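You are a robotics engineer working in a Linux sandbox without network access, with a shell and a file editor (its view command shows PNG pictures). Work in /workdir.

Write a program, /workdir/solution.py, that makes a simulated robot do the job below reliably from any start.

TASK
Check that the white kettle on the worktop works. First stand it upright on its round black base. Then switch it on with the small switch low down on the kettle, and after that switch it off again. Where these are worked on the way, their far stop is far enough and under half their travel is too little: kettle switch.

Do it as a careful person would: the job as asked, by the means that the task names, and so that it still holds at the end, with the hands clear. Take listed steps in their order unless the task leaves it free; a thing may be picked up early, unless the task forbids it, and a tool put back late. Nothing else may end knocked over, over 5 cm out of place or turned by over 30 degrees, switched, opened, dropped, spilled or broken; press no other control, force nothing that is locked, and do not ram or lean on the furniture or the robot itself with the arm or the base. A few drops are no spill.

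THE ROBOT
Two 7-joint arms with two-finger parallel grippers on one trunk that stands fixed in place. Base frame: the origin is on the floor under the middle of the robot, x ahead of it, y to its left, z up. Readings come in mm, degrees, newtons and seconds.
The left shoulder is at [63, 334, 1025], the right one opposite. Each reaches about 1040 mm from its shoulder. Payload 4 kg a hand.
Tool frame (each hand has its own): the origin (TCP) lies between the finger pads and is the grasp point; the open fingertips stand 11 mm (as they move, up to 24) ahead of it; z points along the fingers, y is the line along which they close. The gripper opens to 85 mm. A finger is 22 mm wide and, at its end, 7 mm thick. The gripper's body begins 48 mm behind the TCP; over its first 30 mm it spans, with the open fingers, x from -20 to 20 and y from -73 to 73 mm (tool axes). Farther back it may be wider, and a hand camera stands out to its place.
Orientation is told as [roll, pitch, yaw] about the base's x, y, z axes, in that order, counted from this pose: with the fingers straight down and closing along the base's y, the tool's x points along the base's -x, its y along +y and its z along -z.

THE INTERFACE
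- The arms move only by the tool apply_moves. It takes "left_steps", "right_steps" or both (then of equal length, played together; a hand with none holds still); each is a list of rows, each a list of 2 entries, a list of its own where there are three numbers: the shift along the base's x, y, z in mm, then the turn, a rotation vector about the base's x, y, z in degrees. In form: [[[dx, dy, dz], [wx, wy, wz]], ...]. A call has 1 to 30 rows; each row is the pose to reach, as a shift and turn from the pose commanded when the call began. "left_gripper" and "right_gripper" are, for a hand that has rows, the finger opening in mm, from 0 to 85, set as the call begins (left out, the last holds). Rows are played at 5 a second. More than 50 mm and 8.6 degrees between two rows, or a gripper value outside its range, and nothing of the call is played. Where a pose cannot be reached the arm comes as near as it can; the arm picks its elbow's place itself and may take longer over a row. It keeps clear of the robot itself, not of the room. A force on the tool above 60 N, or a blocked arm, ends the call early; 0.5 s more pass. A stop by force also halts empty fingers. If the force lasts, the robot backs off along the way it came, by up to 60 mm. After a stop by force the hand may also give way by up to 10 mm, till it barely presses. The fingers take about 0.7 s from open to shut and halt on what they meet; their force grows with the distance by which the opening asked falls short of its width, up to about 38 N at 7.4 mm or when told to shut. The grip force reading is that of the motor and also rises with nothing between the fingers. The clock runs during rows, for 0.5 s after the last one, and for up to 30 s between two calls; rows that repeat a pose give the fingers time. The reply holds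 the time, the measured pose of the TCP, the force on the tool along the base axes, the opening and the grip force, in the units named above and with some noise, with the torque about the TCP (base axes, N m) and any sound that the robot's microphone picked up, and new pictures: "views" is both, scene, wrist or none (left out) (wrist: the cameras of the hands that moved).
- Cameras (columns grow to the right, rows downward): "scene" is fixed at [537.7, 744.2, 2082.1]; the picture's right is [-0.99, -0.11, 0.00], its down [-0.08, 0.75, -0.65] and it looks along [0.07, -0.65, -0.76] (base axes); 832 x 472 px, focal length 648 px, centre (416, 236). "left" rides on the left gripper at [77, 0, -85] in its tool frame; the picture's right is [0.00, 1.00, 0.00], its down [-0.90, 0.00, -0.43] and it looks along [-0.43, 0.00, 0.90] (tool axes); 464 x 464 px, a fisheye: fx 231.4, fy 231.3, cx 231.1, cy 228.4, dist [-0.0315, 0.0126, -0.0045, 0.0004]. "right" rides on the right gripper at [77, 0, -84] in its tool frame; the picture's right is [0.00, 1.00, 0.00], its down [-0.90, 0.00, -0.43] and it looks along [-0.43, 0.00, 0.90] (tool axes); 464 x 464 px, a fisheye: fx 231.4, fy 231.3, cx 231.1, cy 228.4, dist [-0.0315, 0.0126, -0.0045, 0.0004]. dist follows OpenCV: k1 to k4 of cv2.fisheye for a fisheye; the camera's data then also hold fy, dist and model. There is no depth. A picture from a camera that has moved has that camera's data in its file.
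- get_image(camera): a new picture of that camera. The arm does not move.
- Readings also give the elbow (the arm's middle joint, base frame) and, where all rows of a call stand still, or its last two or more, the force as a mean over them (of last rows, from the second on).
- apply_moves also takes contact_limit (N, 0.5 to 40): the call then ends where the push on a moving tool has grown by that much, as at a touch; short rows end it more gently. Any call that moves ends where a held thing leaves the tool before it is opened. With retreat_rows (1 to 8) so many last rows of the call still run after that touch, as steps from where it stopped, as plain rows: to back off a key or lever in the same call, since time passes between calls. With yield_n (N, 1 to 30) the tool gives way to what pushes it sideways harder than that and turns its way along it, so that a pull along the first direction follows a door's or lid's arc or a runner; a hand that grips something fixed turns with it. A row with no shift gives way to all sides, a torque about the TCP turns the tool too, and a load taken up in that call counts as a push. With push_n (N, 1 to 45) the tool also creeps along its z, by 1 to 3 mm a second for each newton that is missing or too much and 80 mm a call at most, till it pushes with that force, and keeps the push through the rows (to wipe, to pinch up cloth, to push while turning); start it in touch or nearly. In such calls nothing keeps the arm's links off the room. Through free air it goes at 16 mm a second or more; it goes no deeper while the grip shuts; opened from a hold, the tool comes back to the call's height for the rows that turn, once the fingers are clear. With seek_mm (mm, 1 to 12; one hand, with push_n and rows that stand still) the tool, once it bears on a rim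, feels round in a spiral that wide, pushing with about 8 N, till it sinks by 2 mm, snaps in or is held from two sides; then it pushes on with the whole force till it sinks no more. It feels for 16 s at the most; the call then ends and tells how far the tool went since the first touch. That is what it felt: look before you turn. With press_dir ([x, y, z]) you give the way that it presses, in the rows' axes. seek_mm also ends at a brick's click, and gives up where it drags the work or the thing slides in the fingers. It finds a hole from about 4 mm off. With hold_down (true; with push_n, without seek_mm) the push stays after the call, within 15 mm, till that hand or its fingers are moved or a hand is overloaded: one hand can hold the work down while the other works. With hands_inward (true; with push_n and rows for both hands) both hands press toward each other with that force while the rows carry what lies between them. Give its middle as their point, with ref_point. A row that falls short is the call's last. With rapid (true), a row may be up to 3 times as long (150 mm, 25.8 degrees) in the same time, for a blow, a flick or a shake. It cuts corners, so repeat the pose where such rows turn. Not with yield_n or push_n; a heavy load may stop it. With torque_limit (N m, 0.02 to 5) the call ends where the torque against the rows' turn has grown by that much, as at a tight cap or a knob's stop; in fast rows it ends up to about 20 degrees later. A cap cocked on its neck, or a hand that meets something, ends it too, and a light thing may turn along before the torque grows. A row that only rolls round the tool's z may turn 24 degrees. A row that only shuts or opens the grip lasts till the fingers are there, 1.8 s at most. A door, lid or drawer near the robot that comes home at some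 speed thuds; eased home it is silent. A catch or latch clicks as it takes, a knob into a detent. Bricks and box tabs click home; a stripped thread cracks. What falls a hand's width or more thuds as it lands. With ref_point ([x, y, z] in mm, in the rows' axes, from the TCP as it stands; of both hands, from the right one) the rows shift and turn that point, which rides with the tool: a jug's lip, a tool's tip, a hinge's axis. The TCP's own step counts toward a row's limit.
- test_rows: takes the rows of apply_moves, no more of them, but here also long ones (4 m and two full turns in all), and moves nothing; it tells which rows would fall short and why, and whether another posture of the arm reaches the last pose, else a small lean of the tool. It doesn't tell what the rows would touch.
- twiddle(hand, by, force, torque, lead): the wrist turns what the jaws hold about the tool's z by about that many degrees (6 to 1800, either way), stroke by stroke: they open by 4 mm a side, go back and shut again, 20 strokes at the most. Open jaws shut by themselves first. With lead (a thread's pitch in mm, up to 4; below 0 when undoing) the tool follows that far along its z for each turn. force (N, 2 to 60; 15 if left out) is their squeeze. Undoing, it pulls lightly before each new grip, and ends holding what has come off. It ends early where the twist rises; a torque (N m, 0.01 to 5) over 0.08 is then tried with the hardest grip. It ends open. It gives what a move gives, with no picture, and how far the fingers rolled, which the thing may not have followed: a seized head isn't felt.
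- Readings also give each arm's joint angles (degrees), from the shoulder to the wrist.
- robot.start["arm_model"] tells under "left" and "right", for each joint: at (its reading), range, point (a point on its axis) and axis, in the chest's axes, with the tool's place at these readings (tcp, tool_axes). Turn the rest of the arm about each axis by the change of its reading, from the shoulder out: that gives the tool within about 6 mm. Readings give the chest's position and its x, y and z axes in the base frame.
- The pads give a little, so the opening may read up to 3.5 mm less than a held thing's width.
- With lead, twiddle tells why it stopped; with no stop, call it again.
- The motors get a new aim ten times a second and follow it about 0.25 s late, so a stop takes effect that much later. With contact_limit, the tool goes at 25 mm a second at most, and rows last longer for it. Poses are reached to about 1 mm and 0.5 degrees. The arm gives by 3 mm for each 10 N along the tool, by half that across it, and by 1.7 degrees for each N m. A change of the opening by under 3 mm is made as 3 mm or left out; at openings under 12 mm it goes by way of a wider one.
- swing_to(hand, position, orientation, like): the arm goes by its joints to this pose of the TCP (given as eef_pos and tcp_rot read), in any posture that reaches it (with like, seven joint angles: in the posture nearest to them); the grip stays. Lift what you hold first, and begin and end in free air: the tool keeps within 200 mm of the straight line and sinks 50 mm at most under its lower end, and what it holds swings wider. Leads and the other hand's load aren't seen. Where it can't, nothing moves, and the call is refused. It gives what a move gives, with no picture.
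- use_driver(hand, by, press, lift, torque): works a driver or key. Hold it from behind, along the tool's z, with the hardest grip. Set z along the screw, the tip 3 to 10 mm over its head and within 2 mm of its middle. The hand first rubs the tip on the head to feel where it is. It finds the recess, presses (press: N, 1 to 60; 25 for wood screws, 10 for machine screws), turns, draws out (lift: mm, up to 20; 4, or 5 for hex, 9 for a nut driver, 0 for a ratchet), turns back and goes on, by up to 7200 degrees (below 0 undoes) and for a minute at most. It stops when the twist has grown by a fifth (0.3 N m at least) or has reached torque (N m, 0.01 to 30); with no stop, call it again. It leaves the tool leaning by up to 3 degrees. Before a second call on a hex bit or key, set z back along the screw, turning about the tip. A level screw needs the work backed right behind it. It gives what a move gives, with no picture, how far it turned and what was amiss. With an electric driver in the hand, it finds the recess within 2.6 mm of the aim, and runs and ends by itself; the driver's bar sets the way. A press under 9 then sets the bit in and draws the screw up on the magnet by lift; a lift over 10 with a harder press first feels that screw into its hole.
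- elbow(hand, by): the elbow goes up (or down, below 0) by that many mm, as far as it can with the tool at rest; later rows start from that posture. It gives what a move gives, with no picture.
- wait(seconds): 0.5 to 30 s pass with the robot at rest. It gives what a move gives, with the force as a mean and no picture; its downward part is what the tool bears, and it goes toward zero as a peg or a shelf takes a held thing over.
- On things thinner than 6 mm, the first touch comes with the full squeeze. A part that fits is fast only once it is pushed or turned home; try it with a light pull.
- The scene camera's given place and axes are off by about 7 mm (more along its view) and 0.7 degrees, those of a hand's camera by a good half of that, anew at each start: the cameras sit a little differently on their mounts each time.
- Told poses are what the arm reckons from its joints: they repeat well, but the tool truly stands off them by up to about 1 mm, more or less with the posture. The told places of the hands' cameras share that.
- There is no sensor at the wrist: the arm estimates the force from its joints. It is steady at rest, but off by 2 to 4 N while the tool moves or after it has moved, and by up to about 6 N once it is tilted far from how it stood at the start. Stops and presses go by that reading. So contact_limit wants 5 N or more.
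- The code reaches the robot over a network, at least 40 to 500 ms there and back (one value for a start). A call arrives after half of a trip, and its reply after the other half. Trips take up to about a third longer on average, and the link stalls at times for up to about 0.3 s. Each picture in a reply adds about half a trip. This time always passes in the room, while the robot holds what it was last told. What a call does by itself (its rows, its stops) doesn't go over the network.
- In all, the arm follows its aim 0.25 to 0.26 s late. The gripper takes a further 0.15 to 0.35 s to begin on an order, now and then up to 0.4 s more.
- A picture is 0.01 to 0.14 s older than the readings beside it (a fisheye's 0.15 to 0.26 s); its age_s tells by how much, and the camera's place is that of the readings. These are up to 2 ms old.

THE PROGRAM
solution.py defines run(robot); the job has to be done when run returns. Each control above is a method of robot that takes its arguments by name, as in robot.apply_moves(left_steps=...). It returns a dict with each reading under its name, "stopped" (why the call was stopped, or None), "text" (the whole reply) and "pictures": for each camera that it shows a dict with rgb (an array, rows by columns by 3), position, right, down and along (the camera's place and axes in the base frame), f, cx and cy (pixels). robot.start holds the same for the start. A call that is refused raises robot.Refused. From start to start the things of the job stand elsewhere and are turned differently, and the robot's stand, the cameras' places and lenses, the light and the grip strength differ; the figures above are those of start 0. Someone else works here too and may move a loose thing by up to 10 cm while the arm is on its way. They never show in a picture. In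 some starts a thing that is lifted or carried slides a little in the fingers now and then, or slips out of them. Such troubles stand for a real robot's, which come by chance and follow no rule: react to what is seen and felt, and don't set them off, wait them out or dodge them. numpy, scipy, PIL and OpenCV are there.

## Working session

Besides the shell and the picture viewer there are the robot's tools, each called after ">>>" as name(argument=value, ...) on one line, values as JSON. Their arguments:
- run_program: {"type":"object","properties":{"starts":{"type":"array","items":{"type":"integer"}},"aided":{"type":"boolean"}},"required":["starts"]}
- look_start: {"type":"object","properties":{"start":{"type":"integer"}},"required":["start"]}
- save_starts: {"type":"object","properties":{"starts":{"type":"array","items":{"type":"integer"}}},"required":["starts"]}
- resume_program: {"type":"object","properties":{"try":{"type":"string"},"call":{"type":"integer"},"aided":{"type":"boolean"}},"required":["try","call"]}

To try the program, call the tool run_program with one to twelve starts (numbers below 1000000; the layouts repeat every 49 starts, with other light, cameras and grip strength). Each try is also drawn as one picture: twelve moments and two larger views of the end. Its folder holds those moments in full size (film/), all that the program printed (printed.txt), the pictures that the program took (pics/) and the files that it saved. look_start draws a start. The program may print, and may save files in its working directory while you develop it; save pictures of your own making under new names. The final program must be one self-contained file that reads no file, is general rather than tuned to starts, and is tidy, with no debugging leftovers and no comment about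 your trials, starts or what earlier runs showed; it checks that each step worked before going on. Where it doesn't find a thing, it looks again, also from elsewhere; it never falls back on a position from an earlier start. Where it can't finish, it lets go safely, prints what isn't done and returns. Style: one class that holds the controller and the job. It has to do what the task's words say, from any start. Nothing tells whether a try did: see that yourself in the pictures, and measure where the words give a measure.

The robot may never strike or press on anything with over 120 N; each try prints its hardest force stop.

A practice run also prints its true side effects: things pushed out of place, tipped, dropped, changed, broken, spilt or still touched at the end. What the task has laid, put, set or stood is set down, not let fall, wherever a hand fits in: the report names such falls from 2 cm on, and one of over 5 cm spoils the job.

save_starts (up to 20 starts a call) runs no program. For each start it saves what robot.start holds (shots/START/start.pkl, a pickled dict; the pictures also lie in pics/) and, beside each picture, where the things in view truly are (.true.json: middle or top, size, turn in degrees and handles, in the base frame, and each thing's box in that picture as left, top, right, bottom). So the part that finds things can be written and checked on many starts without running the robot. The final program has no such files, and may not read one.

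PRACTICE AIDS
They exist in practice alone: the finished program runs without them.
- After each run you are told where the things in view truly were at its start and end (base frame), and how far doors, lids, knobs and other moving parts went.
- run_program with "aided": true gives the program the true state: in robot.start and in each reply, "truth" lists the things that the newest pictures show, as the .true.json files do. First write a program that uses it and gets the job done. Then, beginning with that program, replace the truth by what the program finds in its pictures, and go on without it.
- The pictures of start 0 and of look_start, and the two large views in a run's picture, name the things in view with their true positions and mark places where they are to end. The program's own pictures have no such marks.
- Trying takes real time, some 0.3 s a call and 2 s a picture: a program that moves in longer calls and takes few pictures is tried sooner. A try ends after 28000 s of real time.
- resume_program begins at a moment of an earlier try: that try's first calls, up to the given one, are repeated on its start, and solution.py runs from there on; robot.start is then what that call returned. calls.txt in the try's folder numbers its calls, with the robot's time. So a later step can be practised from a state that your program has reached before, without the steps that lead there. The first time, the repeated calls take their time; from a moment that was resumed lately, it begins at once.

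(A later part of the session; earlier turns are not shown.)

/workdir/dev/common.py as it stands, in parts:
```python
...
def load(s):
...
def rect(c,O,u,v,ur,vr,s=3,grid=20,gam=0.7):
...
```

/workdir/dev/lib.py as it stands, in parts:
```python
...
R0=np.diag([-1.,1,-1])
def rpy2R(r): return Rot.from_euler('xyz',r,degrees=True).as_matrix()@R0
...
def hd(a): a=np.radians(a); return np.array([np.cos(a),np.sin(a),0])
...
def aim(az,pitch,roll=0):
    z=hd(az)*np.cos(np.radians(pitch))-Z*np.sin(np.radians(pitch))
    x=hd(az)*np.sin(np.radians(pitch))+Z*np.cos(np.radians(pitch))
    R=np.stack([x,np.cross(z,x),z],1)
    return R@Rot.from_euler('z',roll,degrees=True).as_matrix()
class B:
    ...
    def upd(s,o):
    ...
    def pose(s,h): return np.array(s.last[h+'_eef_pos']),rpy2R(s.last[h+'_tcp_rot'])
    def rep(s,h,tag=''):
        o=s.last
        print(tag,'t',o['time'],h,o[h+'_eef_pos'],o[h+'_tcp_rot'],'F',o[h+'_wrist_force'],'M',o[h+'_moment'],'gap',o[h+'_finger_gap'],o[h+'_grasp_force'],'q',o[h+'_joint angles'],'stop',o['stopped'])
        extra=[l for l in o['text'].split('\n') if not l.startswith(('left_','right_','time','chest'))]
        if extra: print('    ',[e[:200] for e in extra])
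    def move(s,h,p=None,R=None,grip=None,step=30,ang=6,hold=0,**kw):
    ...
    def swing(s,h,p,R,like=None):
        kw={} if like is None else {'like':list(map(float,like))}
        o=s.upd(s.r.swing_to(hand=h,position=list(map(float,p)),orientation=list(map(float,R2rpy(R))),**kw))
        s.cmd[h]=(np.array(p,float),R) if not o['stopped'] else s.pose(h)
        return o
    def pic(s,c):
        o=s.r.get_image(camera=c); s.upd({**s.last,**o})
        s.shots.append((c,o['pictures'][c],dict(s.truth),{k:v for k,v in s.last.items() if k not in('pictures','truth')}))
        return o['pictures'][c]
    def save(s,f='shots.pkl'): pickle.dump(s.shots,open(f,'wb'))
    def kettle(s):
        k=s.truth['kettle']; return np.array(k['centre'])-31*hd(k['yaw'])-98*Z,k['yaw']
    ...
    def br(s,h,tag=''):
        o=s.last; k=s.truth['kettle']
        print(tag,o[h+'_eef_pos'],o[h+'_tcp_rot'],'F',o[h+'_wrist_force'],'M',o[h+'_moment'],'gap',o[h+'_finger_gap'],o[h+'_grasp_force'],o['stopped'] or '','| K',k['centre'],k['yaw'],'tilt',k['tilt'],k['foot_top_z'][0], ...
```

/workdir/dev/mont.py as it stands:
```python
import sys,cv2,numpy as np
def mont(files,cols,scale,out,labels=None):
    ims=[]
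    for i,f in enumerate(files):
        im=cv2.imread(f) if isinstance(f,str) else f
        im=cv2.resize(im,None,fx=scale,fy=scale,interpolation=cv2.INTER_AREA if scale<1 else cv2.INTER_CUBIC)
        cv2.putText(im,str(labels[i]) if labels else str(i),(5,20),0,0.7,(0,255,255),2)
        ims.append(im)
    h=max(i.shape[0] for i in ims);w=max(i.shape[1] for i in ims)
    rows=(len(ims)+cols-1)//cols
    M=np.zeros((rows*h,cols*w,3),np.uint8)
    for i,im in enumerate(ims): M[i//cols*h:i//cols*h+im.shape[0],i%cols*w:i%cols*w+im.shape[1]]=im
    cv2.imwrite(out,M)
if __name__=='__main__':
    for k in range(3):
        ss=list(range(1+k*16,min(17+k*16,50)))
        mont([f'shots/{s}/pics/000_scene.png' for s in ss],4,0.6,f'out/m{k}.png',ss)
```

```bash
cd /workdir; ls runs/007_start36/pics | grep png | tr '\n' ' '; python3 -c "
import sys,glob,pickle; sys.path.insert(0,'dev')
from mont import mont
sh=pickle.load(open('runs/007_start36/shots.pkl','rb'))
print(sh[-1][3]['text'])
print([ (i,s[0]) for i,s in enumerate(sh)])
f=[sh[i][1]['rgb'][...,::-1].copy() for i in (2,4,5,10,13,14,16,24)]
mont(f,4,1.08,'out/a.png')"
```

```text
000_left.png 000_right.png 000_scene.png 002_left.png 009_left.png 010_right.png 013_left.png 014_right.png 017_left.png 020_left.png 023_left.png 025_left.png 028_left.png 030_left.png 033_left.png 035_right.png 037_left.png 040_left.png 041_right.png 043_right.png 045_right.png 048_right.png 050_right.png 052_right.png 054_right.png 057_right.png 059_right.png 061_right.png 063_right.png 066_right.png 068_right.png 070_right.png 072_right.png 075_right.png 077_right.png 079_right.png 081_right.png 084_right.png 086_right.png 091_left.png taken
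[(0, 'left'), (1, 'left'), (2, 'right'), (3, 'left'), (4, 'right'), (5, 'left'), (6, 'left'), (7, 'left'), (8, 'left'), (9, 'left'), (10, 'left'), (11, 'left'), (12, 'right'), (13, 'left'), (14, 'left'), (15, 'right'), (16, 'right'), (17, 'right'), (18, 'right'), (19, 'right'), (20, 'right'), (21, 'right'), (22, 'right'), (23, 'right'), (24, 'right'), (25, 'right'), (26, 'right'), (27, 'right'), (28, 'right'), (29, 'right'), (30, 'right'), (31, 'right'), (32, 'right'), (33, 'right'), (34, 'right'), (35, 'right'), (36, 'left')]
```

View /workdir/out/a.png

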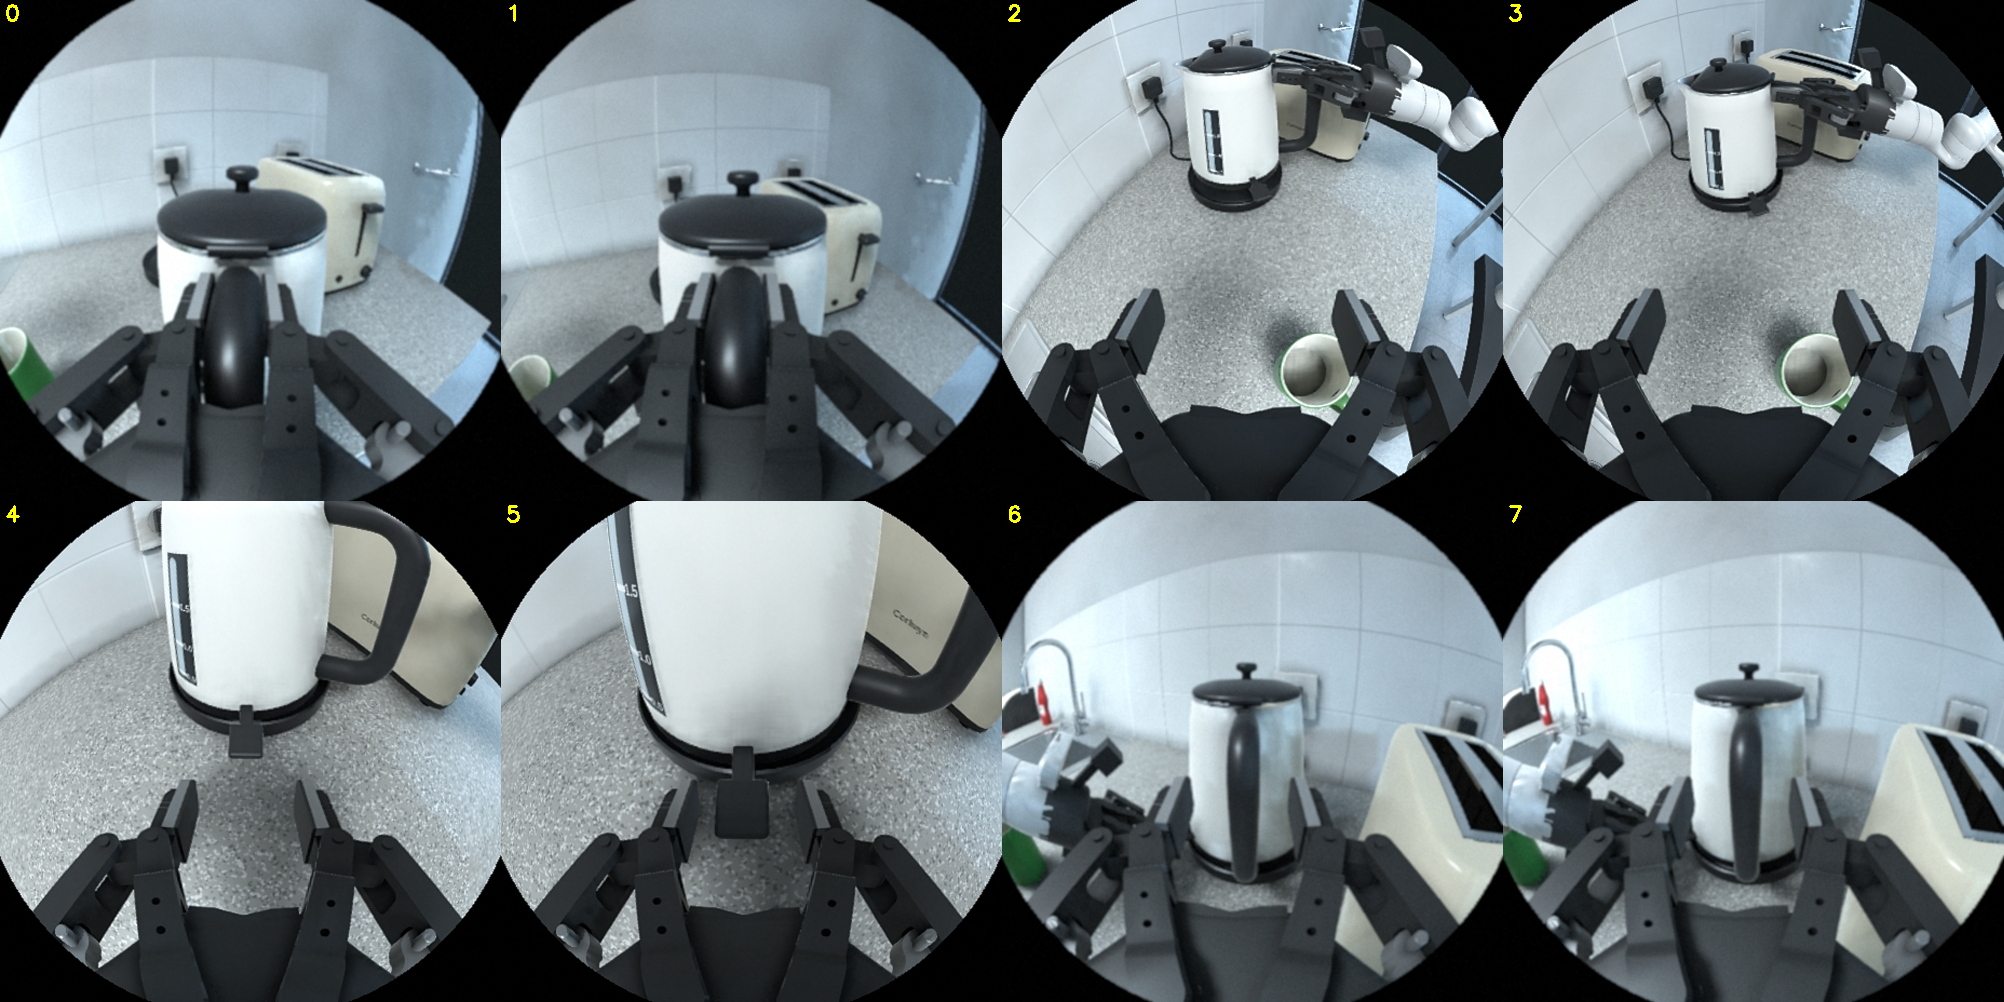

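```bash
cd /workdir; sed -n 28,38p runs/007_start36/calls.txt; cat > dev/exp4.py <<'E'
def run(robot):
    b=B(robot)
    b.pic('left'); b.pic('right')
    K,yaw=b.kettle(); print(K,yaw,b.truth['kettle switch'])
    u=hd(yaw-60)
    R=aim(yaw-60+180,40)
    tip=K+u*112+Z*26
    g=tip-R[:,2]*24+R[:,0]*11
    b.move('left',g+Z*15,R,grip=0,hold=3); b.pic('left'); b.rep('left')
    for dz in list(range(2,-36,-3)):
        b.move('left',g+Z*dz,hold=2); b.pic('left'); b.br('left','sw %d'%dz)
        if b.last['left_wrist_force'][2]>22: break
    b.move('left',g+Z*15,hold=3); b.pic('left'); b.br('left','up')
    R=aim(yaw-60+180,35); g=K+u*122+Z*20
    b.move('left',g-R[:,2]*50,R,grip=50); b.pic('left'); b.rep('left')
    b.move('left',g,contact_limit=8); b.pic('left'); b.br('left','at')
    b.move('left',grip=0,hold=6); b.pic('left'); b.br('left','grip')
    piv=K+u*72+Z*22; ax=np.cross(Z,u)
    for a in range(2,24,2):
        Q=Rot.from_rotvec(-ax*min(a,14),degrees=True).as_matrix()
        b.move('left',piv+Q@(g-piv)+Z*max(0,a-14),Q@R,hold=2); b.pic('left'); b.br('left','sw %d'%a)
    b.move('left',grip=50,hold=4); b.move('left',g-R[:,2]*80); b.pic('left'); b.br('left','end')
    b.save()
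E
cat dev/lib.py dev/exp4.py > solution.py
```

```text
28 59.2 s get_image
29 61.5 s apply_moves
30 61.7 s get_image
31 65.7 s apply_moves
32 65.8 s get_image
33 66.1 s get_image
34 68.9 s apply_moves
35 69.0 s get_image
36 70.4 s apply_moves
37 70.5 s get_image
38 71.9 s apply_moves
```

>>> resume_program(try="007_start36", call=29, aided=true)

```text
start 36: the program ran to its end; ended at 117 s after 63 calls; force stops 0; side effects: none; picture: runs/008_start36/film.png
truly, at the start (base frame, mm): kettle middle [643.0, -110.0, 1008.0], turned 157.0 degrees; kettle base top [941.0, -114.0, 927.0], turned 123.0 degrees; kettle switch middle [659.0, -12.0, 932.0], turned to -0.0 degrees (shut 0.0, open 14.0); kettle lid middle [669.0, -122.0, 1109.0], turned to -0.0 degrees (shut 0.0, open 82.0); mug middle [665.0, 148.0, 957.0], turned 158.0 degrees; toaster browning dial middle [739.0, -375.0, 948.0], turned to 100.0 degrees (shut 0.0, open 250.0)
truly, at the end (base frame, mm): kettle middle [911.0, -124.0, 1024.0], turned -157.0 degrees; kettle switch middle [851.0, -44.0, 948.0], turned to 0.0 degrees (shut 0.0, open 14.0); kettle lid middle [937.0, -114.0, 1125.0], turned to -0.0 degrees (shut 0.0, open 82.0); mug middle [665.0, 148.0, 957.0], turned 158.0 degrees; toaster lever middle [850.0, -348.0, 1036.0], slid to -0.0 (shut 0.0, open 76.0); toaster cancel button middle [745.0, -315.0, 948.0], slid to -0.0 (shut 0.0, open 2.0); kettle base middle [941.0, -114.0, 921.0], turned -147.0 degrees; toaster middle [881.0, -349.0, 1005.0], turned -92.0 degrees; toaster browning dial middle [739.0, -375.0, 948.0], turned to 100.0 degrees (shut 0.0, open 250.0); top pantry unit drawer middle [769.0, -153.0, 777.0], slid to 0.0 (shut 0.0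, open 475.0); kettle base cord middle [1070.0, -145.0, 939.0]; kettle base plug middle [1133.0, -117.0, 1080.0], turned -92.0 degrees; second pantry unit drawer middle [769.0, -153.0, 634.0], slid to 0.0 (shut 0.0, open 475.0); toaster cord middle [1090.0, -412.0, 944.0]; toaster plug middle [1122.0, -447.0, 1080.0], turned -92.0 degrees
truly, parts that move: kettle switch turns from 0 (shut) to 14 (open) degrees: -0 at the start, -0 to 14 on the way, 0 at the end; kettle lid turns from 0 (shut) to 82 (open) degrees: -0 at the start, -0 to -0 on the way, -0 at the end; toaster browning dial turns from 0 (shut) to 250 (open) degrees: 100 at the start, 100 to 100 on the way, 100 at the end; top pantry unit drawer slides from 0 (shut) to 475 (open) mm: 0 at the start, 0 to 0 on the way, 0 at the end; toaster lever slides from 0 (shut) to 76 (open) mm: -0 at the start, -0 to -0 on the way, -0 at the end; second pantry unit drawer slides from 0 (shut) to 475 (open) mm: 0 at the start, 0 to 0 on the way, 0 at the end; toaster cancel button slides from 0 (shut) to 2 (open) mm: -0 at the start, -0 to -0 on the way, -0 at the end
1, -0.62] gap 0.0 32.1  | K [911.0, -122.0, 1024.0] -158.0 tilt 0 926.0 SW 14.0
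 t 89.1 left [809.2, -12.5, 974.6] [0.0, 54.9, 143.2] F [2.0, 2.7, -3.4] M [-0.32, -0.11, -0.68] gap 50.4 0.1 q [14.9, 47.5, -8.2, 73.2, -55.3, 11.9, 69.3] stop None
     ['taken']
at [842.5, -36.7, 948.0] [0.0, 54.9, 143.2] F [0.5, 3.3, -3.5] M [-0.39, -0.16, -0.68] gap 50.4 0.0  | K [911.0, -122.0, 1024.0] -158.0 tilt 0 926.0 SW 14.0
grip [842.2, -36.5, 946.8] [0.0, 54.8, 143.2] F [1.1, 4.6, -3.7] M [-0.43, -0.22, -0.84] gap 26.0 40.2  | K [911.0, -123.0, 1024.0] -157.0 tilt 0 926.0 SW 14.0
sw 2 [842.2, -37.0, 947.7] [0.3, 52.8, 143.5] F [1.8, 3.7, -5.7] M [-0.4, -0.19, -0.7] gap 26.0 39.8  | K [911.0, -123.0, 1024.0] -157.0 tilt 0 926.0 SW 13.3
sw 4 [842.0, -37.2, 949.4] [0.2, 51.1, 143.5] F [2.2, 3.1, -7.1] M [-0.27, 0.06, -0.67] gap 26.0 40.3  | K [911.0, -123.0, 1024.0] -157.0 tilt 0 926.0 SW 11.9
sw 6 [842.1, -36.8, 951.1] [0.2, 49.0, 143.4] F [2.7, 4.0, -6.5] M [-0.68, 0.23, -0.52] gap 26.0 39.6  | K [911.0, -123.0, 1024.0] -157.0 tilt 0 926.0 SW 9.8
sw 8 [842.1, -37.1, 953.0] [0.2, 46.7, 143.5] F [1.6, 3.6, -5.6] M [-0.22, -0.08, -0.96] gap 26.0 39.4  | K [911.0, -123.0, 1024.0] -157.0 tilt 0 926.0 SW 7.6
sw 10 [841.9, -37.0, 954.9] [0.2, 44.6, 143.5] F [2.5, 3.2, -4.7] M [-0.31, 0.22, -0.76] gap 26.0 39.5  | K [911.0, -123.0, 1024.0] -157.0 tilt 0 926.0 SW 5.4
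sw 12 [842.5, -36.8, 956.8] [0.1, 42.4, 143.3] F [0.9, 5.4, -4.3] M [-0.3, 0.22, -0.53] gap 26.0 40.0  | K [911.0, -123.0, 1024.0] -157.0 tilt 0 926.0 SW 2.8
   >> heard: click
sw 14 [842.0, -37.3, 958.9] [0.0, 40.5, 143.4] F [1.2, 5.0, -4.3] M [-0.12, 0.2, -0.5] gap 26.0 39.8  | K [911.0, -123.0, 1024.0] -157.0 tilt 0 926.0 SW 0.5
sw 16 [842.3, -37.3, 959.1] [0.0, 40.4, 143.3] F [0.2, 3.3, -6.6] M [-0.05, 0.22, -0.62] gap 26.0 39.8  | K [911.0, -123.0, 1024.0] -157.0 tilt 0 926.0 SW 0.2
sw 18 [842.6, -37.8, 959.7] [0.0, 40.2, 143.3] F [0.9, 3.6, -10.4] M [0.13, 0.22, -0.62] gap 26.0 40.2  | K [911.0, -124.0, 1024.0] -157.0 tilt 0 926.0 SW -0.0
sw 20 [843.0, -37.9, 960.5] [0.0, 40.4, 143.2] F [3.1, 2.1, -10.4] M [0.06, 0.28, -0.49] gap 26.0 40.0  | K [912.0, -125.0, 1025.0] -157.0 tilt 1 926.0 SW -0.0
sw 22 [842.9, -38.3, 964.8] [-0.3, 40.0, 143.1] F [2.2, 1.9, -10.6] M [-0.11, 0.05, -0.46] gap 26.0 39.9  | K [912.0, -124.0, 1025.0] -157.0 tilt 1 926.0 SW -0.0
end [788.9, 2.1, 992.5] [0.0, 41.0, 143.3] F [3.7, 2.7, -1.9] M [-0.21, 0.24, -0.74] gap 50.0 0.1  | K [911.0, -124.0, 1024.0] -157.0 tilt 0 926.0 SW 0.0
```

```bash
cd /workdir; d=$(ls -d runs/* | tail -1); head -24 $d/printed.txt
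```

```text
[ 939.53565046 -109.88733502  926.        ] -157.0 {'name': 'kettle switch', 'centre': [851.0, -42.0, 948.0], 'handles': [[847.0, -39.0, 952.0]], 'moves': 'turns', 'axis': [-0.61, -0.8, 0.0], 'pivot': [882.0, -66.0, 948.0], 'now': 0.0, 'shut_open': [0.0, 14.0]}
 t 64.0 left [840.4, -36.7, 991.8] [-0.2, 50.0, 142.9] F [2.1, 4.3, -2.3] M [-0.39, 0.08, -1.0] gap 0.0 32.4 q [27.0, 52.2, 15.4, 55.8, -48.6, 30.8, 47.4] stop None
     ['taken']
sw 2 [840.8, -36.4, 978.3] [-0.2, 50.0, 142.9] F [1.4, 3.6, -2.1] M [-0.3, -0.11, -0.74] gap 0.0 32.0  | K [911.0, -122.0, 1024.0] -157.0 tilt 0 926.0 SW 0.0
sw -1 [840.7, -36.8, 975.0] [-0.2, 50.0, 142.9] F [2.2, 2.9, -1.4] M [-0.17, -0.01, -0.68] gap 0.0 30.5  | K [911.0, -122.0, 1024.0] -157.0 tilt 0 926.0 SW 0.0
sw -4 [840.8, -37.0, 974.7] [-0.2, 50.2, 142.9] F [2.9, 2.3, 1.4] M [-0.16, 0.13, -0.62] gap 0.0 30.1  | K [911.0, -122.0, 1024.0] -157.0 tilt 0 926.0 SW 0.3
sw -7 [840.8, -36.9, 974.3] [-0.2, 50.4, 142.9] F [1.6, 3.3, 3.7] M [-0.17, 0.11, -0.62] gap 0.0 29.5  | K [911.0, -122.0, 1024.0] -157.0 tilt 0 926.0 SW 0.6
   >> heard: click
sw -10 [841.3, -36.1, 968.2] [-0.2, 49.9, 142.9] F [1.5, 3.1, -2.6] M [-0.27, -0.12, -0.84] gap 0.0 32.1  | K [911.0, -122.0, 1024.0] -157.0 tilt 0 926.0 SW 14.0
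sw -13 [841.1, -36.5, 965.3] [-0.2, 50.0, 142.9] F [0.2, 3.7, 1.1] M [-0.29, -0.07, -0.76] gap 0.0 29.6  | K [911.0, -122.0, 1024.0] -157.0 tilt 0 926.0 SW 14.0
sw -16 [841.1, -36.4, 965.2] [-0.3, 50.2, 142.8] F [-1.2, 4.4, 3.8] M [-0.28, -0.05, -0.76] gap 0.0 29.9  | K [911.0, -122.0, 1024.0] -157.0 tilt 0 926.0 SW 14.0
sw -19 [841.0, -36.4, 965.1] [-0.3, 50.4, 142.8] F [-2.3, 5.2, 6.1] M [-0.28, -0.05, -0.78] gap 0.0 30.2  | K [911.0, -122.0, 1024.0] -157.0 tilt 0 926.0 SW 14.0
sw -22 [841.0, -36.4, 965.0] [-0.3, 50.5, 142.8] F [-3.0, 5.7, 8.3] M [-0.29, -0.06, -0.78] gap 0.0 30.5  | K [911.0, -122.0, 1024.0] -157.0 tilt 0 926.0 SW 14.0
sw -25 [841.0, -36.3, 965.0] [-0.3, 50.7, 142.8] F [-4.0, 6.0, 10.6] M [-0.32, -0.08, -0.77] gap 0.0 29.9  | K [911.0, -122.0, 1024.0] -157.0 tilt 0 926.0 SW 14.0
sw -28 [841.1, -36.3, 964.9] [-0.4, 50.9, 142.6] F [-5.1, 6.3, 12.9] M [-0.33, -0.08, -0.81] gap 0.0 30.2  | K [911.0, -122.0, 1024.0] -157.0 tilt 0 926.0 SW 14.0
sw -31 [841.6, -36.2, 964.8] [-0.5, 51.1, 142.6] F [-5.7, 6.1, 14.9] M [-0.28, -0.11, -0.73] gap 0.0 30.1  | K [911.0, -122.0, 1024.0] -158.0 tilt 0 926.0 SW 14.0
sw -34 [841.3, -36.2, 964.5] [-0.6, 51.4, 142.6] F [-5.4, 6.5, 17.1] M [-0.28, -0.13, -0.73] gap 0.0 29.8  | K [911.0, -122.0, 1024.0] -158.0 tilt 0 926.0 SW 14.0
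up [840.5, -36.3, 990.9] [-0.2, 49.8, 142.9] F [1.2, 3.3, -2.5] M [-0.18, -0.1, -0.62] gap 0.0 32.1  | K [911.0, -122.0, 1024.0] -158.0 tilt 0 926.0 SW 14.0
 t 89.1 left [809.2, -12.5, 974.6] [0.0, 54.9, 143.2] F [2.0, 2.7, -3.4] M [-0.32, -0.11, -0.68] gap 50.4 0.1 q [14.9, 47.5, -8.2, 73.2, -55.3, 11.9, 69.3] stop None
     ['taken']
at [842.5, -36.7, 948.0] [0.0, 54.9, 143.2] F [0.5, 3.3, -3.5] M [-0.39, -0.16, -0.68] gap 50.4 0.0  | K [911.0, -122.0, 1024.0] -158.0 tilt 0 926.0 SW 14.0
grip [842.2, -36.5, 946.8] [0.0, 54.8, 143.2] F [1.1, 4.6, -3.7] M [-0.43, -0.22, -0.84] gap 26.0 40.2  | K [911.0, -123.0, 1024.0] -157.0 tilt 0 926.0 SW 14.0
sw 2 [842.2, -37.0, 947.7] [0.3, 52.8, 143.5] F [1.8, 3.7, -5.7] M [-0.4, -0.19, -0.7] gap 26.0 39.8  | K [911.0, -123.0, 1024.0] -157.0 tilt 0 926.0 SW 13.3
sw 4 [842.0, -37.2, 949.4] [0.2, 51.1, 143.5] F [2.2, 3.1, -7.1] M [-0.27, 0.06, -0.67] gap 26.0 40.3  | K [911.0, -123.0, 1024.0] -157.0 tilt 0 926.0 SW 11.9
```

```bash
cd /workdir; cat > dev/z.py <<'E'
from common import *
from lib import rpy2R
ims=[]
sh=pickle.load(open('runs/005_start9/shots.pkl','rb'))
for i in (1,4):
    c=sh[i][1]; o=sh[i][3]; p=np.array(o['right_eef_pos']); R=rpy2R(o['right_tcp_rot'])
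    ims.append(rect(c,p,-R[:,2],R[:,0],(-40,340),(-100,130),s=2.5,gam=0.5))
sh=pickle.load(open('runs/007_start36/shots.pkl','rb'))
for i in (5,11):
    c=sh[i][1]; o=sh[i][3]; p=np.array(o['right_eef_pos']); R=rpy2R(o['right_tcp_rot'])
    ims.append(rect(c,p,-R[:,2],R[:,0],(-40,340),(-100,130),s=2.5,gam=0.5))
for i in (2,12):
    c=sh[i][1]; o=sh[i][3]; p=np.array(o['right_eef_pos']); R=rpy2R(o['right_tcp_rot'])
    ims.append(rect(c,p+R[:,0]*14,R[:,1],R[:,2],(-90,90),(-75,40),s=5,grid=10,gam=0.5))
mont(ims,2,1,'out/a.png')
E
python3 dev/z.py
```

```text
(no output)
```

View /workdir/out/a.png

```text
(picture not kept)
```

```bash
cd /workdir; ls runs dev; cat > dev/kin.py <<'E'
import numpy as np
Z=np.array([0,0,1.])
def nrm(v): return v/np.linalg.norm(v,axis=-1,keepdims=True)
def wrap(a): return (np.asarray(a)+180)%360-180
L1,L2,L3=420.8,314.4,309.5
SIGN={'left':np.array([-1,1,1,1,1,1,1]),'right':np.array([1,1,-1,1,-1,1,-1])}
LIM=np.array([175,126,175,145,175,117,175.])
def shoulder(h): return np.array([60,330. if h=='left' else -330.,1025])
def zyz(M,s):
    return np.degrees(np.stack([np.arctan2(s*M[...,1,2],s*M[...,0,2]),s*np.arccos(np.clip(M[...,2,2],-1,1)),np.arctan2(s*M[...,2,1],-s*M[...,2,0])],-1))
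def ik(h,p,R,sw,flip,s1=1):
    S=shoulder(h); w=p-R[...,2]*L3; d=w-S; L=np.linalg.norm(d,axis=-1,keepdims=True); u=d/L
    Lc=np.clip(L,120,L1+L2-1); a=(L1**2-L2**2+Lc**2)/(2*Lc); r=np.sqrt(L1**2-a**2)
    up=nrm(Z-u[...,2:]*u); side=np.cross(u,up); sw=np.radians(sw)
    e=a*u+r*(np.cos(sw)*up+np.sin(sw)*side)
    upper=e/L1; fore=nrm(u*Lc-e); y=nrm(np.cross(upper,fore))
    R3=np.stack([np.cross(y,upper),y,upper],-1); R4=np.stack([np.cross(y,fore),y,fore],-1)
    q4=np.degrees(np.arccos((upper*fore).sum(-1,keepdims=True)))
    q=np.concatenate([zyz(R3,s1),q4,zyz(np.swapaxes(R4,-1,-2)@R*[-1,-1,1],flip)],-1)*SIGN[h]
    return q,S+e,w,L[...,0]
E
cat > dev/z.py <<'E'
from common import *
from lib import rpy2R
from kin import *
np.set_printoptions(precision=1,suppress=True)
for f in ('runs/007_start36/shots.pkl','runs/005_start9/shots.pkl'):
  sh=pickle.load(open(f,'rb'))
  for i in (0,1,5,8,12,13,15,22):
    o=sh[i][3]
    for h in ('left','right'):
        p=np.array(o[h+'_eef_pos']); R=rpy2R(o[h+'_tcp_rot']); q=np.array(o[h+'_joint angles'])
        best=min(((np.linalg.norm(ik(h,p,R,sw,1)[1]-o[h+'_elbow']),sw) for sw in range(-180,180)))
        print(h,best[1],round(best[0]),q,ik(h,p,R,best[1],np.sign(q[5]),np.sign(q[1]))[0])
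E
python3 dev/z.py
```

```text
dev:
common.py
exp1.py
exp2.py
exp3.py
exp4.py
lib.py
list.py
mont.py
z.py

runs:
004_start9
005_start9
006_start34
007_start36
008_start36
left -5 1 [ -7.2  37.6  -4.9  59.  -51.2  64.4  79.5] [ -8.2  37.5  -7.3  59.1 -49.6  63.6  78.8]
right 47 1 [130.7 -27.9  77.6  81.1  27.8 103.6 132.4] [133.8 -26.9  79.4  79.6  27.1 104.  131.5]
left -5 1 [ -7.2  37.5  -4.9  59.1 -51.2  64.3  79.5] [ -8.1  37.5  -7.3  59.2 -49.6  63.5  78.8]
right -29 1 [  84.5   44.7   44.7  107.8   85.4   54.4 -145.9] [  82.9   45.2   42.3  106.9   85.7   55.7 -146.3]
left -5 1 [ -7.2  37.5  -5.   59.1 -51.2  64.3  79.5] [ -8.1  37.6  -7.3  59.1 -49.6  63.5  78.8]
right 69 1 [ -28.1   69.1  -78.4   86.7  173.6   33.1 -107.1] [ -29.6   68.2  -79.9   88.2  171.6   33.1 -105.5]
left -5 1 [ -7.2  37.5  -5.   59.1 -51.2  64.3  79.5] [ -8.1  37.6  -7.3  59.1 -49.6  63.5  78.8]
right 80 2 [-28.4  77.9 -86.2  87.8 173.4  35.8 -96.5] [-30.   76.9 -87.3  89.2 171.2  35.8 -94.9]
left -5 1 [ -7.2  37.6  -5.   59.  -51.2  64.4  79.5] [ -8.1  37.5  -7.3  59.2 -49.6  63.5  78.8]
right 83 2 [-39.   78.8 -89.4 108.  175.2  45.8 -97. ] [-40.6  78.3 -91.5 109.5 172.5  45.9 -94.7]
left -6 1 [ 14.6  42.8  -6.3  77.3 -60.1  13.9  73.4] [ 13.5  42.7  -8.5  77.5 -56.4  12.9  70.6]
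right 83 2 [-39.   78.7 -89.4 107.9 175.1  45.8 -96.9] [-40.6  78.2 -91.5 109.5 172.5  45.9 -94.7]
left -2 1 [ 20.1  53.7  -0.1  63.2 -57.3  16.6  66.2] [ 19.1  53.7  -2.4  63.2 -53.4  15.7  63.7]
right 83 2 [-39.   78.8 -89.4 107.9 175.1  45.8 -96.9] [-40.6  78.2 -91.5 109.4 172.5  45.7 -94.7]
left -4 1 [ 19.1  53.8  -2.4  63.7 -57.8  14.9  68.1] [ 18.   53.7  -4.9  63.9 -53.3  13.8  65.1]
right 83 2 [-39.   78.8 -89.4 107.9 175.1  45.7 -96.9] [-40.6  78.2 -91.6 109.5 172.4  46.  -94.7]
left 17 1 [  1.7  33.9  30.6  76.  -69.8  92.4 110.5] [  0.   34.2  27.7  75.3 -68.9  91.1 110.1]
right -4 1 [  -1.2    5.1   38.7   79.9   -3.    96.1 -140.4] [ -12.4    5.6   25.9   79.    -2.3   96.  -142. ]
left 17 1 [  1.8  33.8  30.6  76.  -69.8  92.4 110.5] [  0.1  34.3  27.7  75.1 -68.8  91.2 110. ]
right 8 2 [  49.7   34.8  -11.3  119.5  117.9   83.  -153.9] [  48.    34.8  -13.9  120.   118.3   84.5 -153.4]
left 17 1 [  1.8  33.8  30.6  76.  -69.8  92.4 110.5] [  0.1  34.2  27.7  75.2 -68.8  91.1 110. ]
right 7 2 [  48.6   25.8  -12.4  116.   114.7   77.2 -142.4] [  46.5   25.7  -15.3  116.4  114.9   78.4 -142. ]
left 17 1 [  1.7  33.9  30.6  76.  -69.8  92.3 110.5] [  0.1  34.3  27.7  75.1 -68.8  91.2 110. ]
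right 9 1 [ 34.2  18.6 -21.1  99.8  64.   50.9 -93. ] [ 31.6  18.3 -24.8 100.4  64.8  51.9 -93.7]
left 17 1 [  1.7  33.9  30.6  76.  -69.8  92.3 110.5] [  0.1  34.3  27.7  75.2 -68.8  91.1 110. ]
right 9 1 [ 32.6  15.3 -23.1  90.5  55.1  57.4 -79.8] [ 29.   15.1 -27.8  91.3  56.4  58.4 -80.8]
left 17 1 [  1.7  33.9  30.6  76.  -69.8  92.3 110.5] [  0.1  34.3  27.6  75.1 -68.8  91.2 110. ]
right 9 2 [ 35.3  18.4 -20.3  99.8  64.4  51.3 -93.8] [ 31.9  18.2 -24.9 100.4  65.6  52.7 -94.7]
left 17 1 [  1.7  33.9  30.5  76.  -69.8  92.3 110.5] [  0.1  34.3  27.6  75.1 -68.8  91.1 110. ]
right 15 1 [ 23.   28.5 -24.5  71.1  21.6  74.3 -50.8] [ 21.4  28.1 -27.2  71.8  22.8  74.7 -51.9]
left 17 1 [  1.7  33.9  30.5  76.  -69.8  92.3 110.5] [  0.1  34.3  27.6  75.1 -68.8  91.1 110. ]
right 16 1 [ 23.3  31.6 -23.2  59.4  21.3  82.1 -46.2] [ 22.   31.2 -25.8  60.   22.6  82.4 -47.3]
```

```bash
cd /workdir; cat > dev/exp5.py <<'E'
def grasp(K,yaw,r,al,be,roll,z=180):
    R=Rot.from_euler('z',yaw,degrees=True).as_matrix()@Rot.from_euler('x',be,degrees=True).as_matrix()@aim(180,al,roll)
    return K+hd(yaw)*r+Z*z,R
def post(h,p,R):
    c=[]
    for fl in (1,-1):
        for sw in range(-40,41,10):
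            q=ik(h,p,R,sw,fl)[0]; c.append((np.sum((q/LIM)**8)+(sw/100)**2,q))
    return min(c,key=lambda x:x[0])[1]
def rows(b,h,poses):
    p0,Rc=b.cmd[h]
    r=[[list(p-p0),list(Rot.from_matrix(R@Rc.T).as_rotvec(degrees=True))] for p,R in poses]
    o=b.upd(b.r.apply_moves(**{h+'_steps':r})); b.cmd[h]=poses[-1] if not o['stopped'] else b.pose(h)
def run(robot):
    b=B(robot)
    K,yaw=b.kettle()
    p,R=K+hd(130)*330+Z*280,aim(-50,40); b.swing('left',p,R,post('left',p,R)); b.pic('left')
    G=(92,100,0,180)
    g,R=grasp(K,yaw,*G)
    p=g-R[:,2]*90; b.swing('right',p,R,post('right',p,R)); b.rep('right'); b.pic('right')
    b.move('right',g,grip=50); b.br('right','at')
    b.move('right',grip=0,hold=4); b.pic('left'); b.br('right','grip')
    for k in range(3):
        rows(b,'right',[grasp(K,yaw-k*32-i*8,*G) for i in range(1,5)]); b.pic('left'); b.br('right','rot'); print(b.kettle(),b.last['right_joint angles'])
    g,R=b.cmd['right']; b.move('right',grip=50,hold=3); b.move('right',g-R[:,2]*110); b.pic('left')
    first=True
    for al,be in ((90,-90),(70,-90),(70,-65)):
        K,yaw=b.kettle()
        g,R=grasp(K,yaw,88,al,be,180)
        if R[0,2]<0: g,R=grasp(K,yaw,88,al,-be,180)
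        p=g-R[:,2]*90
        if first: b.swing('right',p+Z*100-R[:,2]*30,R,post('right',p+Z*100-R[:,2]*30,R)); first=False
        b.move('right',p,R,grip=50); b.rep('right')
        b.move('right',g,contact_limit=10); b.br('right','at %d %d'%(al,be))
        b.move('right',grip=0,hold=4); b.br('right','grip')
        b.move('right',g+Z*45,step=8,hold=3); b.pic('left'); b.br('right','lift')
        b.move('right',g,step=8,hold=1); b.move('right',grip=50,hold=3); b.move('right',p); b.pic('left'); b.br('right','off')
    b.save()
E
cat dev/lib.py dev/kin.py dev/exp5.py > solution.py
```

```text
(no output)
```

>>> run_program(starts=[44,42], aided=true)

```text
start 44: the program crashed; ended at 9 s after 3 calls; force stops 0; side effects: none; picture: runs/009_start44/film.png
truly, at the start (base frame, mm): kettle middle [598.0, -1.0, 1008.0], turned 6.0 degrees; kettle base top [847.0, 238.0, 927.0], turned -4.0 degrees; kettle switch middle [632.0, -95.0, 932.0], turned to -0.0 degrees (shut 0.0, open 14.0); kettle lid middle [570.0, -4.0, 1109.0], turned to -0.0 degrees (shut 0.0, open 82.0); mug middle [593.0, 297.0, 957.0], turned 166.0 degrees
truly, at the end (base frame, mm): kettle middle [598.0, -1.0, 1008.0], turned 6.0 degrees; kettle base top [847.0, 238.0, 927.0], turned -4.0 degrees; kettle switch middle [632.0, -95.0, 932.0], turned to -0.0 degrees (shut 0.0, open 14.0); kettle lid middle [570.0, -4.0, 1109.0], turned to -0.0 degrees (shut 0.0, open 82.0); mug middle [593.0, 297.0, 957.0], turned 166.0 degrees
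truly, parts that move: kettle switch turns from 0 (shut) to 14 (open) degrees: -0 at the start, -0 to -0 on the way, -0 at the end; kettle lid turns from 0 (shut) to 82 (open) degrees: -0 at the start, -0 to -0 on the way, -0 at the end
Traceback (most recent call last):
  File "solution.py", line 107, in run
    p=g-R[:,2]*90; b.swing('right',p,R,post('right',p,R)); b.rep('right'); b.pic('right')
                   ~~~~~~~^^^^^^^^^^^^^^^^^^^^^^^^^^^^^^^
  File "solution.py", line 53, in swing
    o=s.upd(s.r.swing_to(hand=h,position=list(map(float,p)),orientation=list(map(float,R2rpy(R))),**kw))
            ~~~~~~~~~~~~^^^^^^^^^^^^^^^^^^^^^^^^^^^^^^^^^^^^^^^^^^^^^^^^^^^^^^^^^^^^^^^^^^^^^^^^^^^^^^^
Refused: it found no way there; nothing moved

start 42: the program crashed; ended at 9 s after 3 calls; force stops 0; side effects: none; picture: runs/009_start42/film.png
truly, at the start (base frame, mm): kettle middle [572.0, -39.0, 1008.0], turned -11.0 degrees; kettle base top [957.0, 167.0, 927.0], turned 104.0 degrees; kettle switch middle [578.0, -138.0, 932.0], turned to -0.0 degrees (shut 0.0, open 14.0); kettle lid middle [545.0, -33.0, 1109.0], turned to -0.0 degrees (shut 0.0, open 82.0); mug middle [586.0, 211.0, 957.0], turned 165.0 degrees
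truly, at the end (base frame, mm): kettle middle [572.0, -39.0, 1008.0], turned -11.0 degrees; kettle base top [957.0, 167.0, 927.0], turned 104.0 degrees; kettle switch middle [578.0, -138.0, 932.0], turned to -0.0 degrees (shut 0.0, open 14.0); kettle lid middle [545.0, -33.0, 1109.0], turned to -0.0 degrees (shut 0.0, open 82.0); mug middle [586.0, 211.0, 957.0], turned 165.0 degrees
truly, parts that move: kettle switch turns from 0 (shut) to 14 (open) degrees: -0 at the start, -0 to -0 on the way, -0 at the end; kettle lid turns from 0 (shut) to 82 (open) degrees: -0 at the start, -0 to -0 on the way, -0 at the end
Traceback (most recent call last):
  File "solution.py", line 107, in run
    p=g-R[:,2]*90; b.swing('right',p,R,post('right',p,R)); b.rep('right'); b.pic('right')
                   ~~~~~~~^^^^^^^^^^^^^^^^^^^^^^^^^^^^^^^
  File "solution.py", line 53, in swing
    o=s.upd(s.r.swing_to(hand=h,position=list(map(float,p)),orientation=list(map(float,R2rpy(R))),**kw))
            ~~~~~~~~~~~~^^^^^^^^^^^^^^^^^^^^^^^^^^^^^^^^^^^^^^^^^^^^^^^^^^^^^^^^^^^^^^^^^^^^^^^^^^^^^^^
Refused: it found no way there; nothing moved
```

```bash
cd /workdir; for d in $(ls -d runs/* | tail -2); do grep -v "\['" $d/printed.txt; done
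```

```text
Traceback (most recent call last):
  File "solution.py", line 107, in run
    p=g-R[:,2]*90; b.swing('right',p,R,post('right',p,R)); b.rep('right'); b.pic('right')
                   ~~~~~~~^^^^^^^^^^^^^^^^^^^^^^^^^^^^^^^
  File "solution.py", line 53, in swing
    o=s.upd(s.r.swing_to(hand=h,position=list(map(float,p)),orientation=list(map(float,R2rpy(R))),**kw))
            ~~~~~~~~~~~~^^^^^^^^^^^^^^^^^^^^^^^^^^^^^^^^^^^^^^^^^^^^^^^^^^^^^^^^^^^^^^^^^^^^^^^^^^^^^^^
Refused: it found no way there; nothing moved
Traceback (most recent call last):
  File "solution.py", line 107, in run
    p=g-R[:,2]*90; b.swing('right',p,R,post('right',p,R)); b.rep('right'); b.pic('right')
                   ~~~~~~~^^^^^^^^^^^^^^^^^^^^^^^^^^^^^^^
  File "solution.py", line 53, in swing
    o=s.upd(s.r.swing_to(hand=h,position=list(map(float,p)),orientation=list(map(float,R2rpy(R))),**kw))
            ~~~~~~~~~~~~^^^^^^^^^^^^^^^^^^^^^^^^^^^^^^^^^^^^^^^^^^^^^^^^^^^^^^^^^^^^^^^^^^^^^^^^^^^^^^^
Refused: it found no way there; nothing moved
```

```bash
cd /workdir; cat > dev/exp6.py <<'E'
def post(h,p,R):
    c=[]
    for fl in (1,-1):
        for sw in range(-40,41,10):
            q=ik(h,p,R,sw,fl)[0]; c.append((np.sum((q/LIM)**6)+(sw/100)**2,q))
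    return min(c,key=lambda x:x[0])[1]
def both(b,T):
    n=1;D={}
    for h,(p,R) in T.items():
        p0,Rc=b.cmd[h]; w=Rot.from_matrix(R@Rc.T).as_rotvec(degrees=True); d=p-p0; D[h]=(d,w)
        n=int(max(n,np.ceil(np.linalg.norm(d)/45),np.ceil(np.linalg.norm(w)/8)))
    o=b.upd(b.r.apply_moves(**{h+'_steps':[[list(d*(i+1)/n),list(w*(i+1)/n)] for i in range(n)] for h,(d,w) in D.items()}))
    for h in T: b.cmd[h]=T[h]
def run(robot):
    b=B(robot)
    for c in ('scene','left','right'): b.shots.append((c,robot.start['pictures'][c],dict(b.truth),{k:v for k,v in b.last.items() if k not in('pictures','truth')}))
    both(b,{h:(np.array([400.,s*250,1290]),Rot.from_euler('y',-25,degrees=True).as_matrix()@R0) for h,s in (('left',1),('right',-1))})
    b.rep('left'); b.rep('right')
    for h,s in (('left',1),('right',-1)):
        p,R=np.array([470.,s*290,1290]),aim(-s*20,40); q=post(h,p,R); print(q.round()); b.swing(h,p,R,q); b.rep(h)
    for c in ('scene','left','right'): b.pic(c)
    print(b.truth.keys())
    b.save()
E
cat dev/lib.py dev/kin.py dev/exp6.py > solution.py
```

```text
(no output)
```

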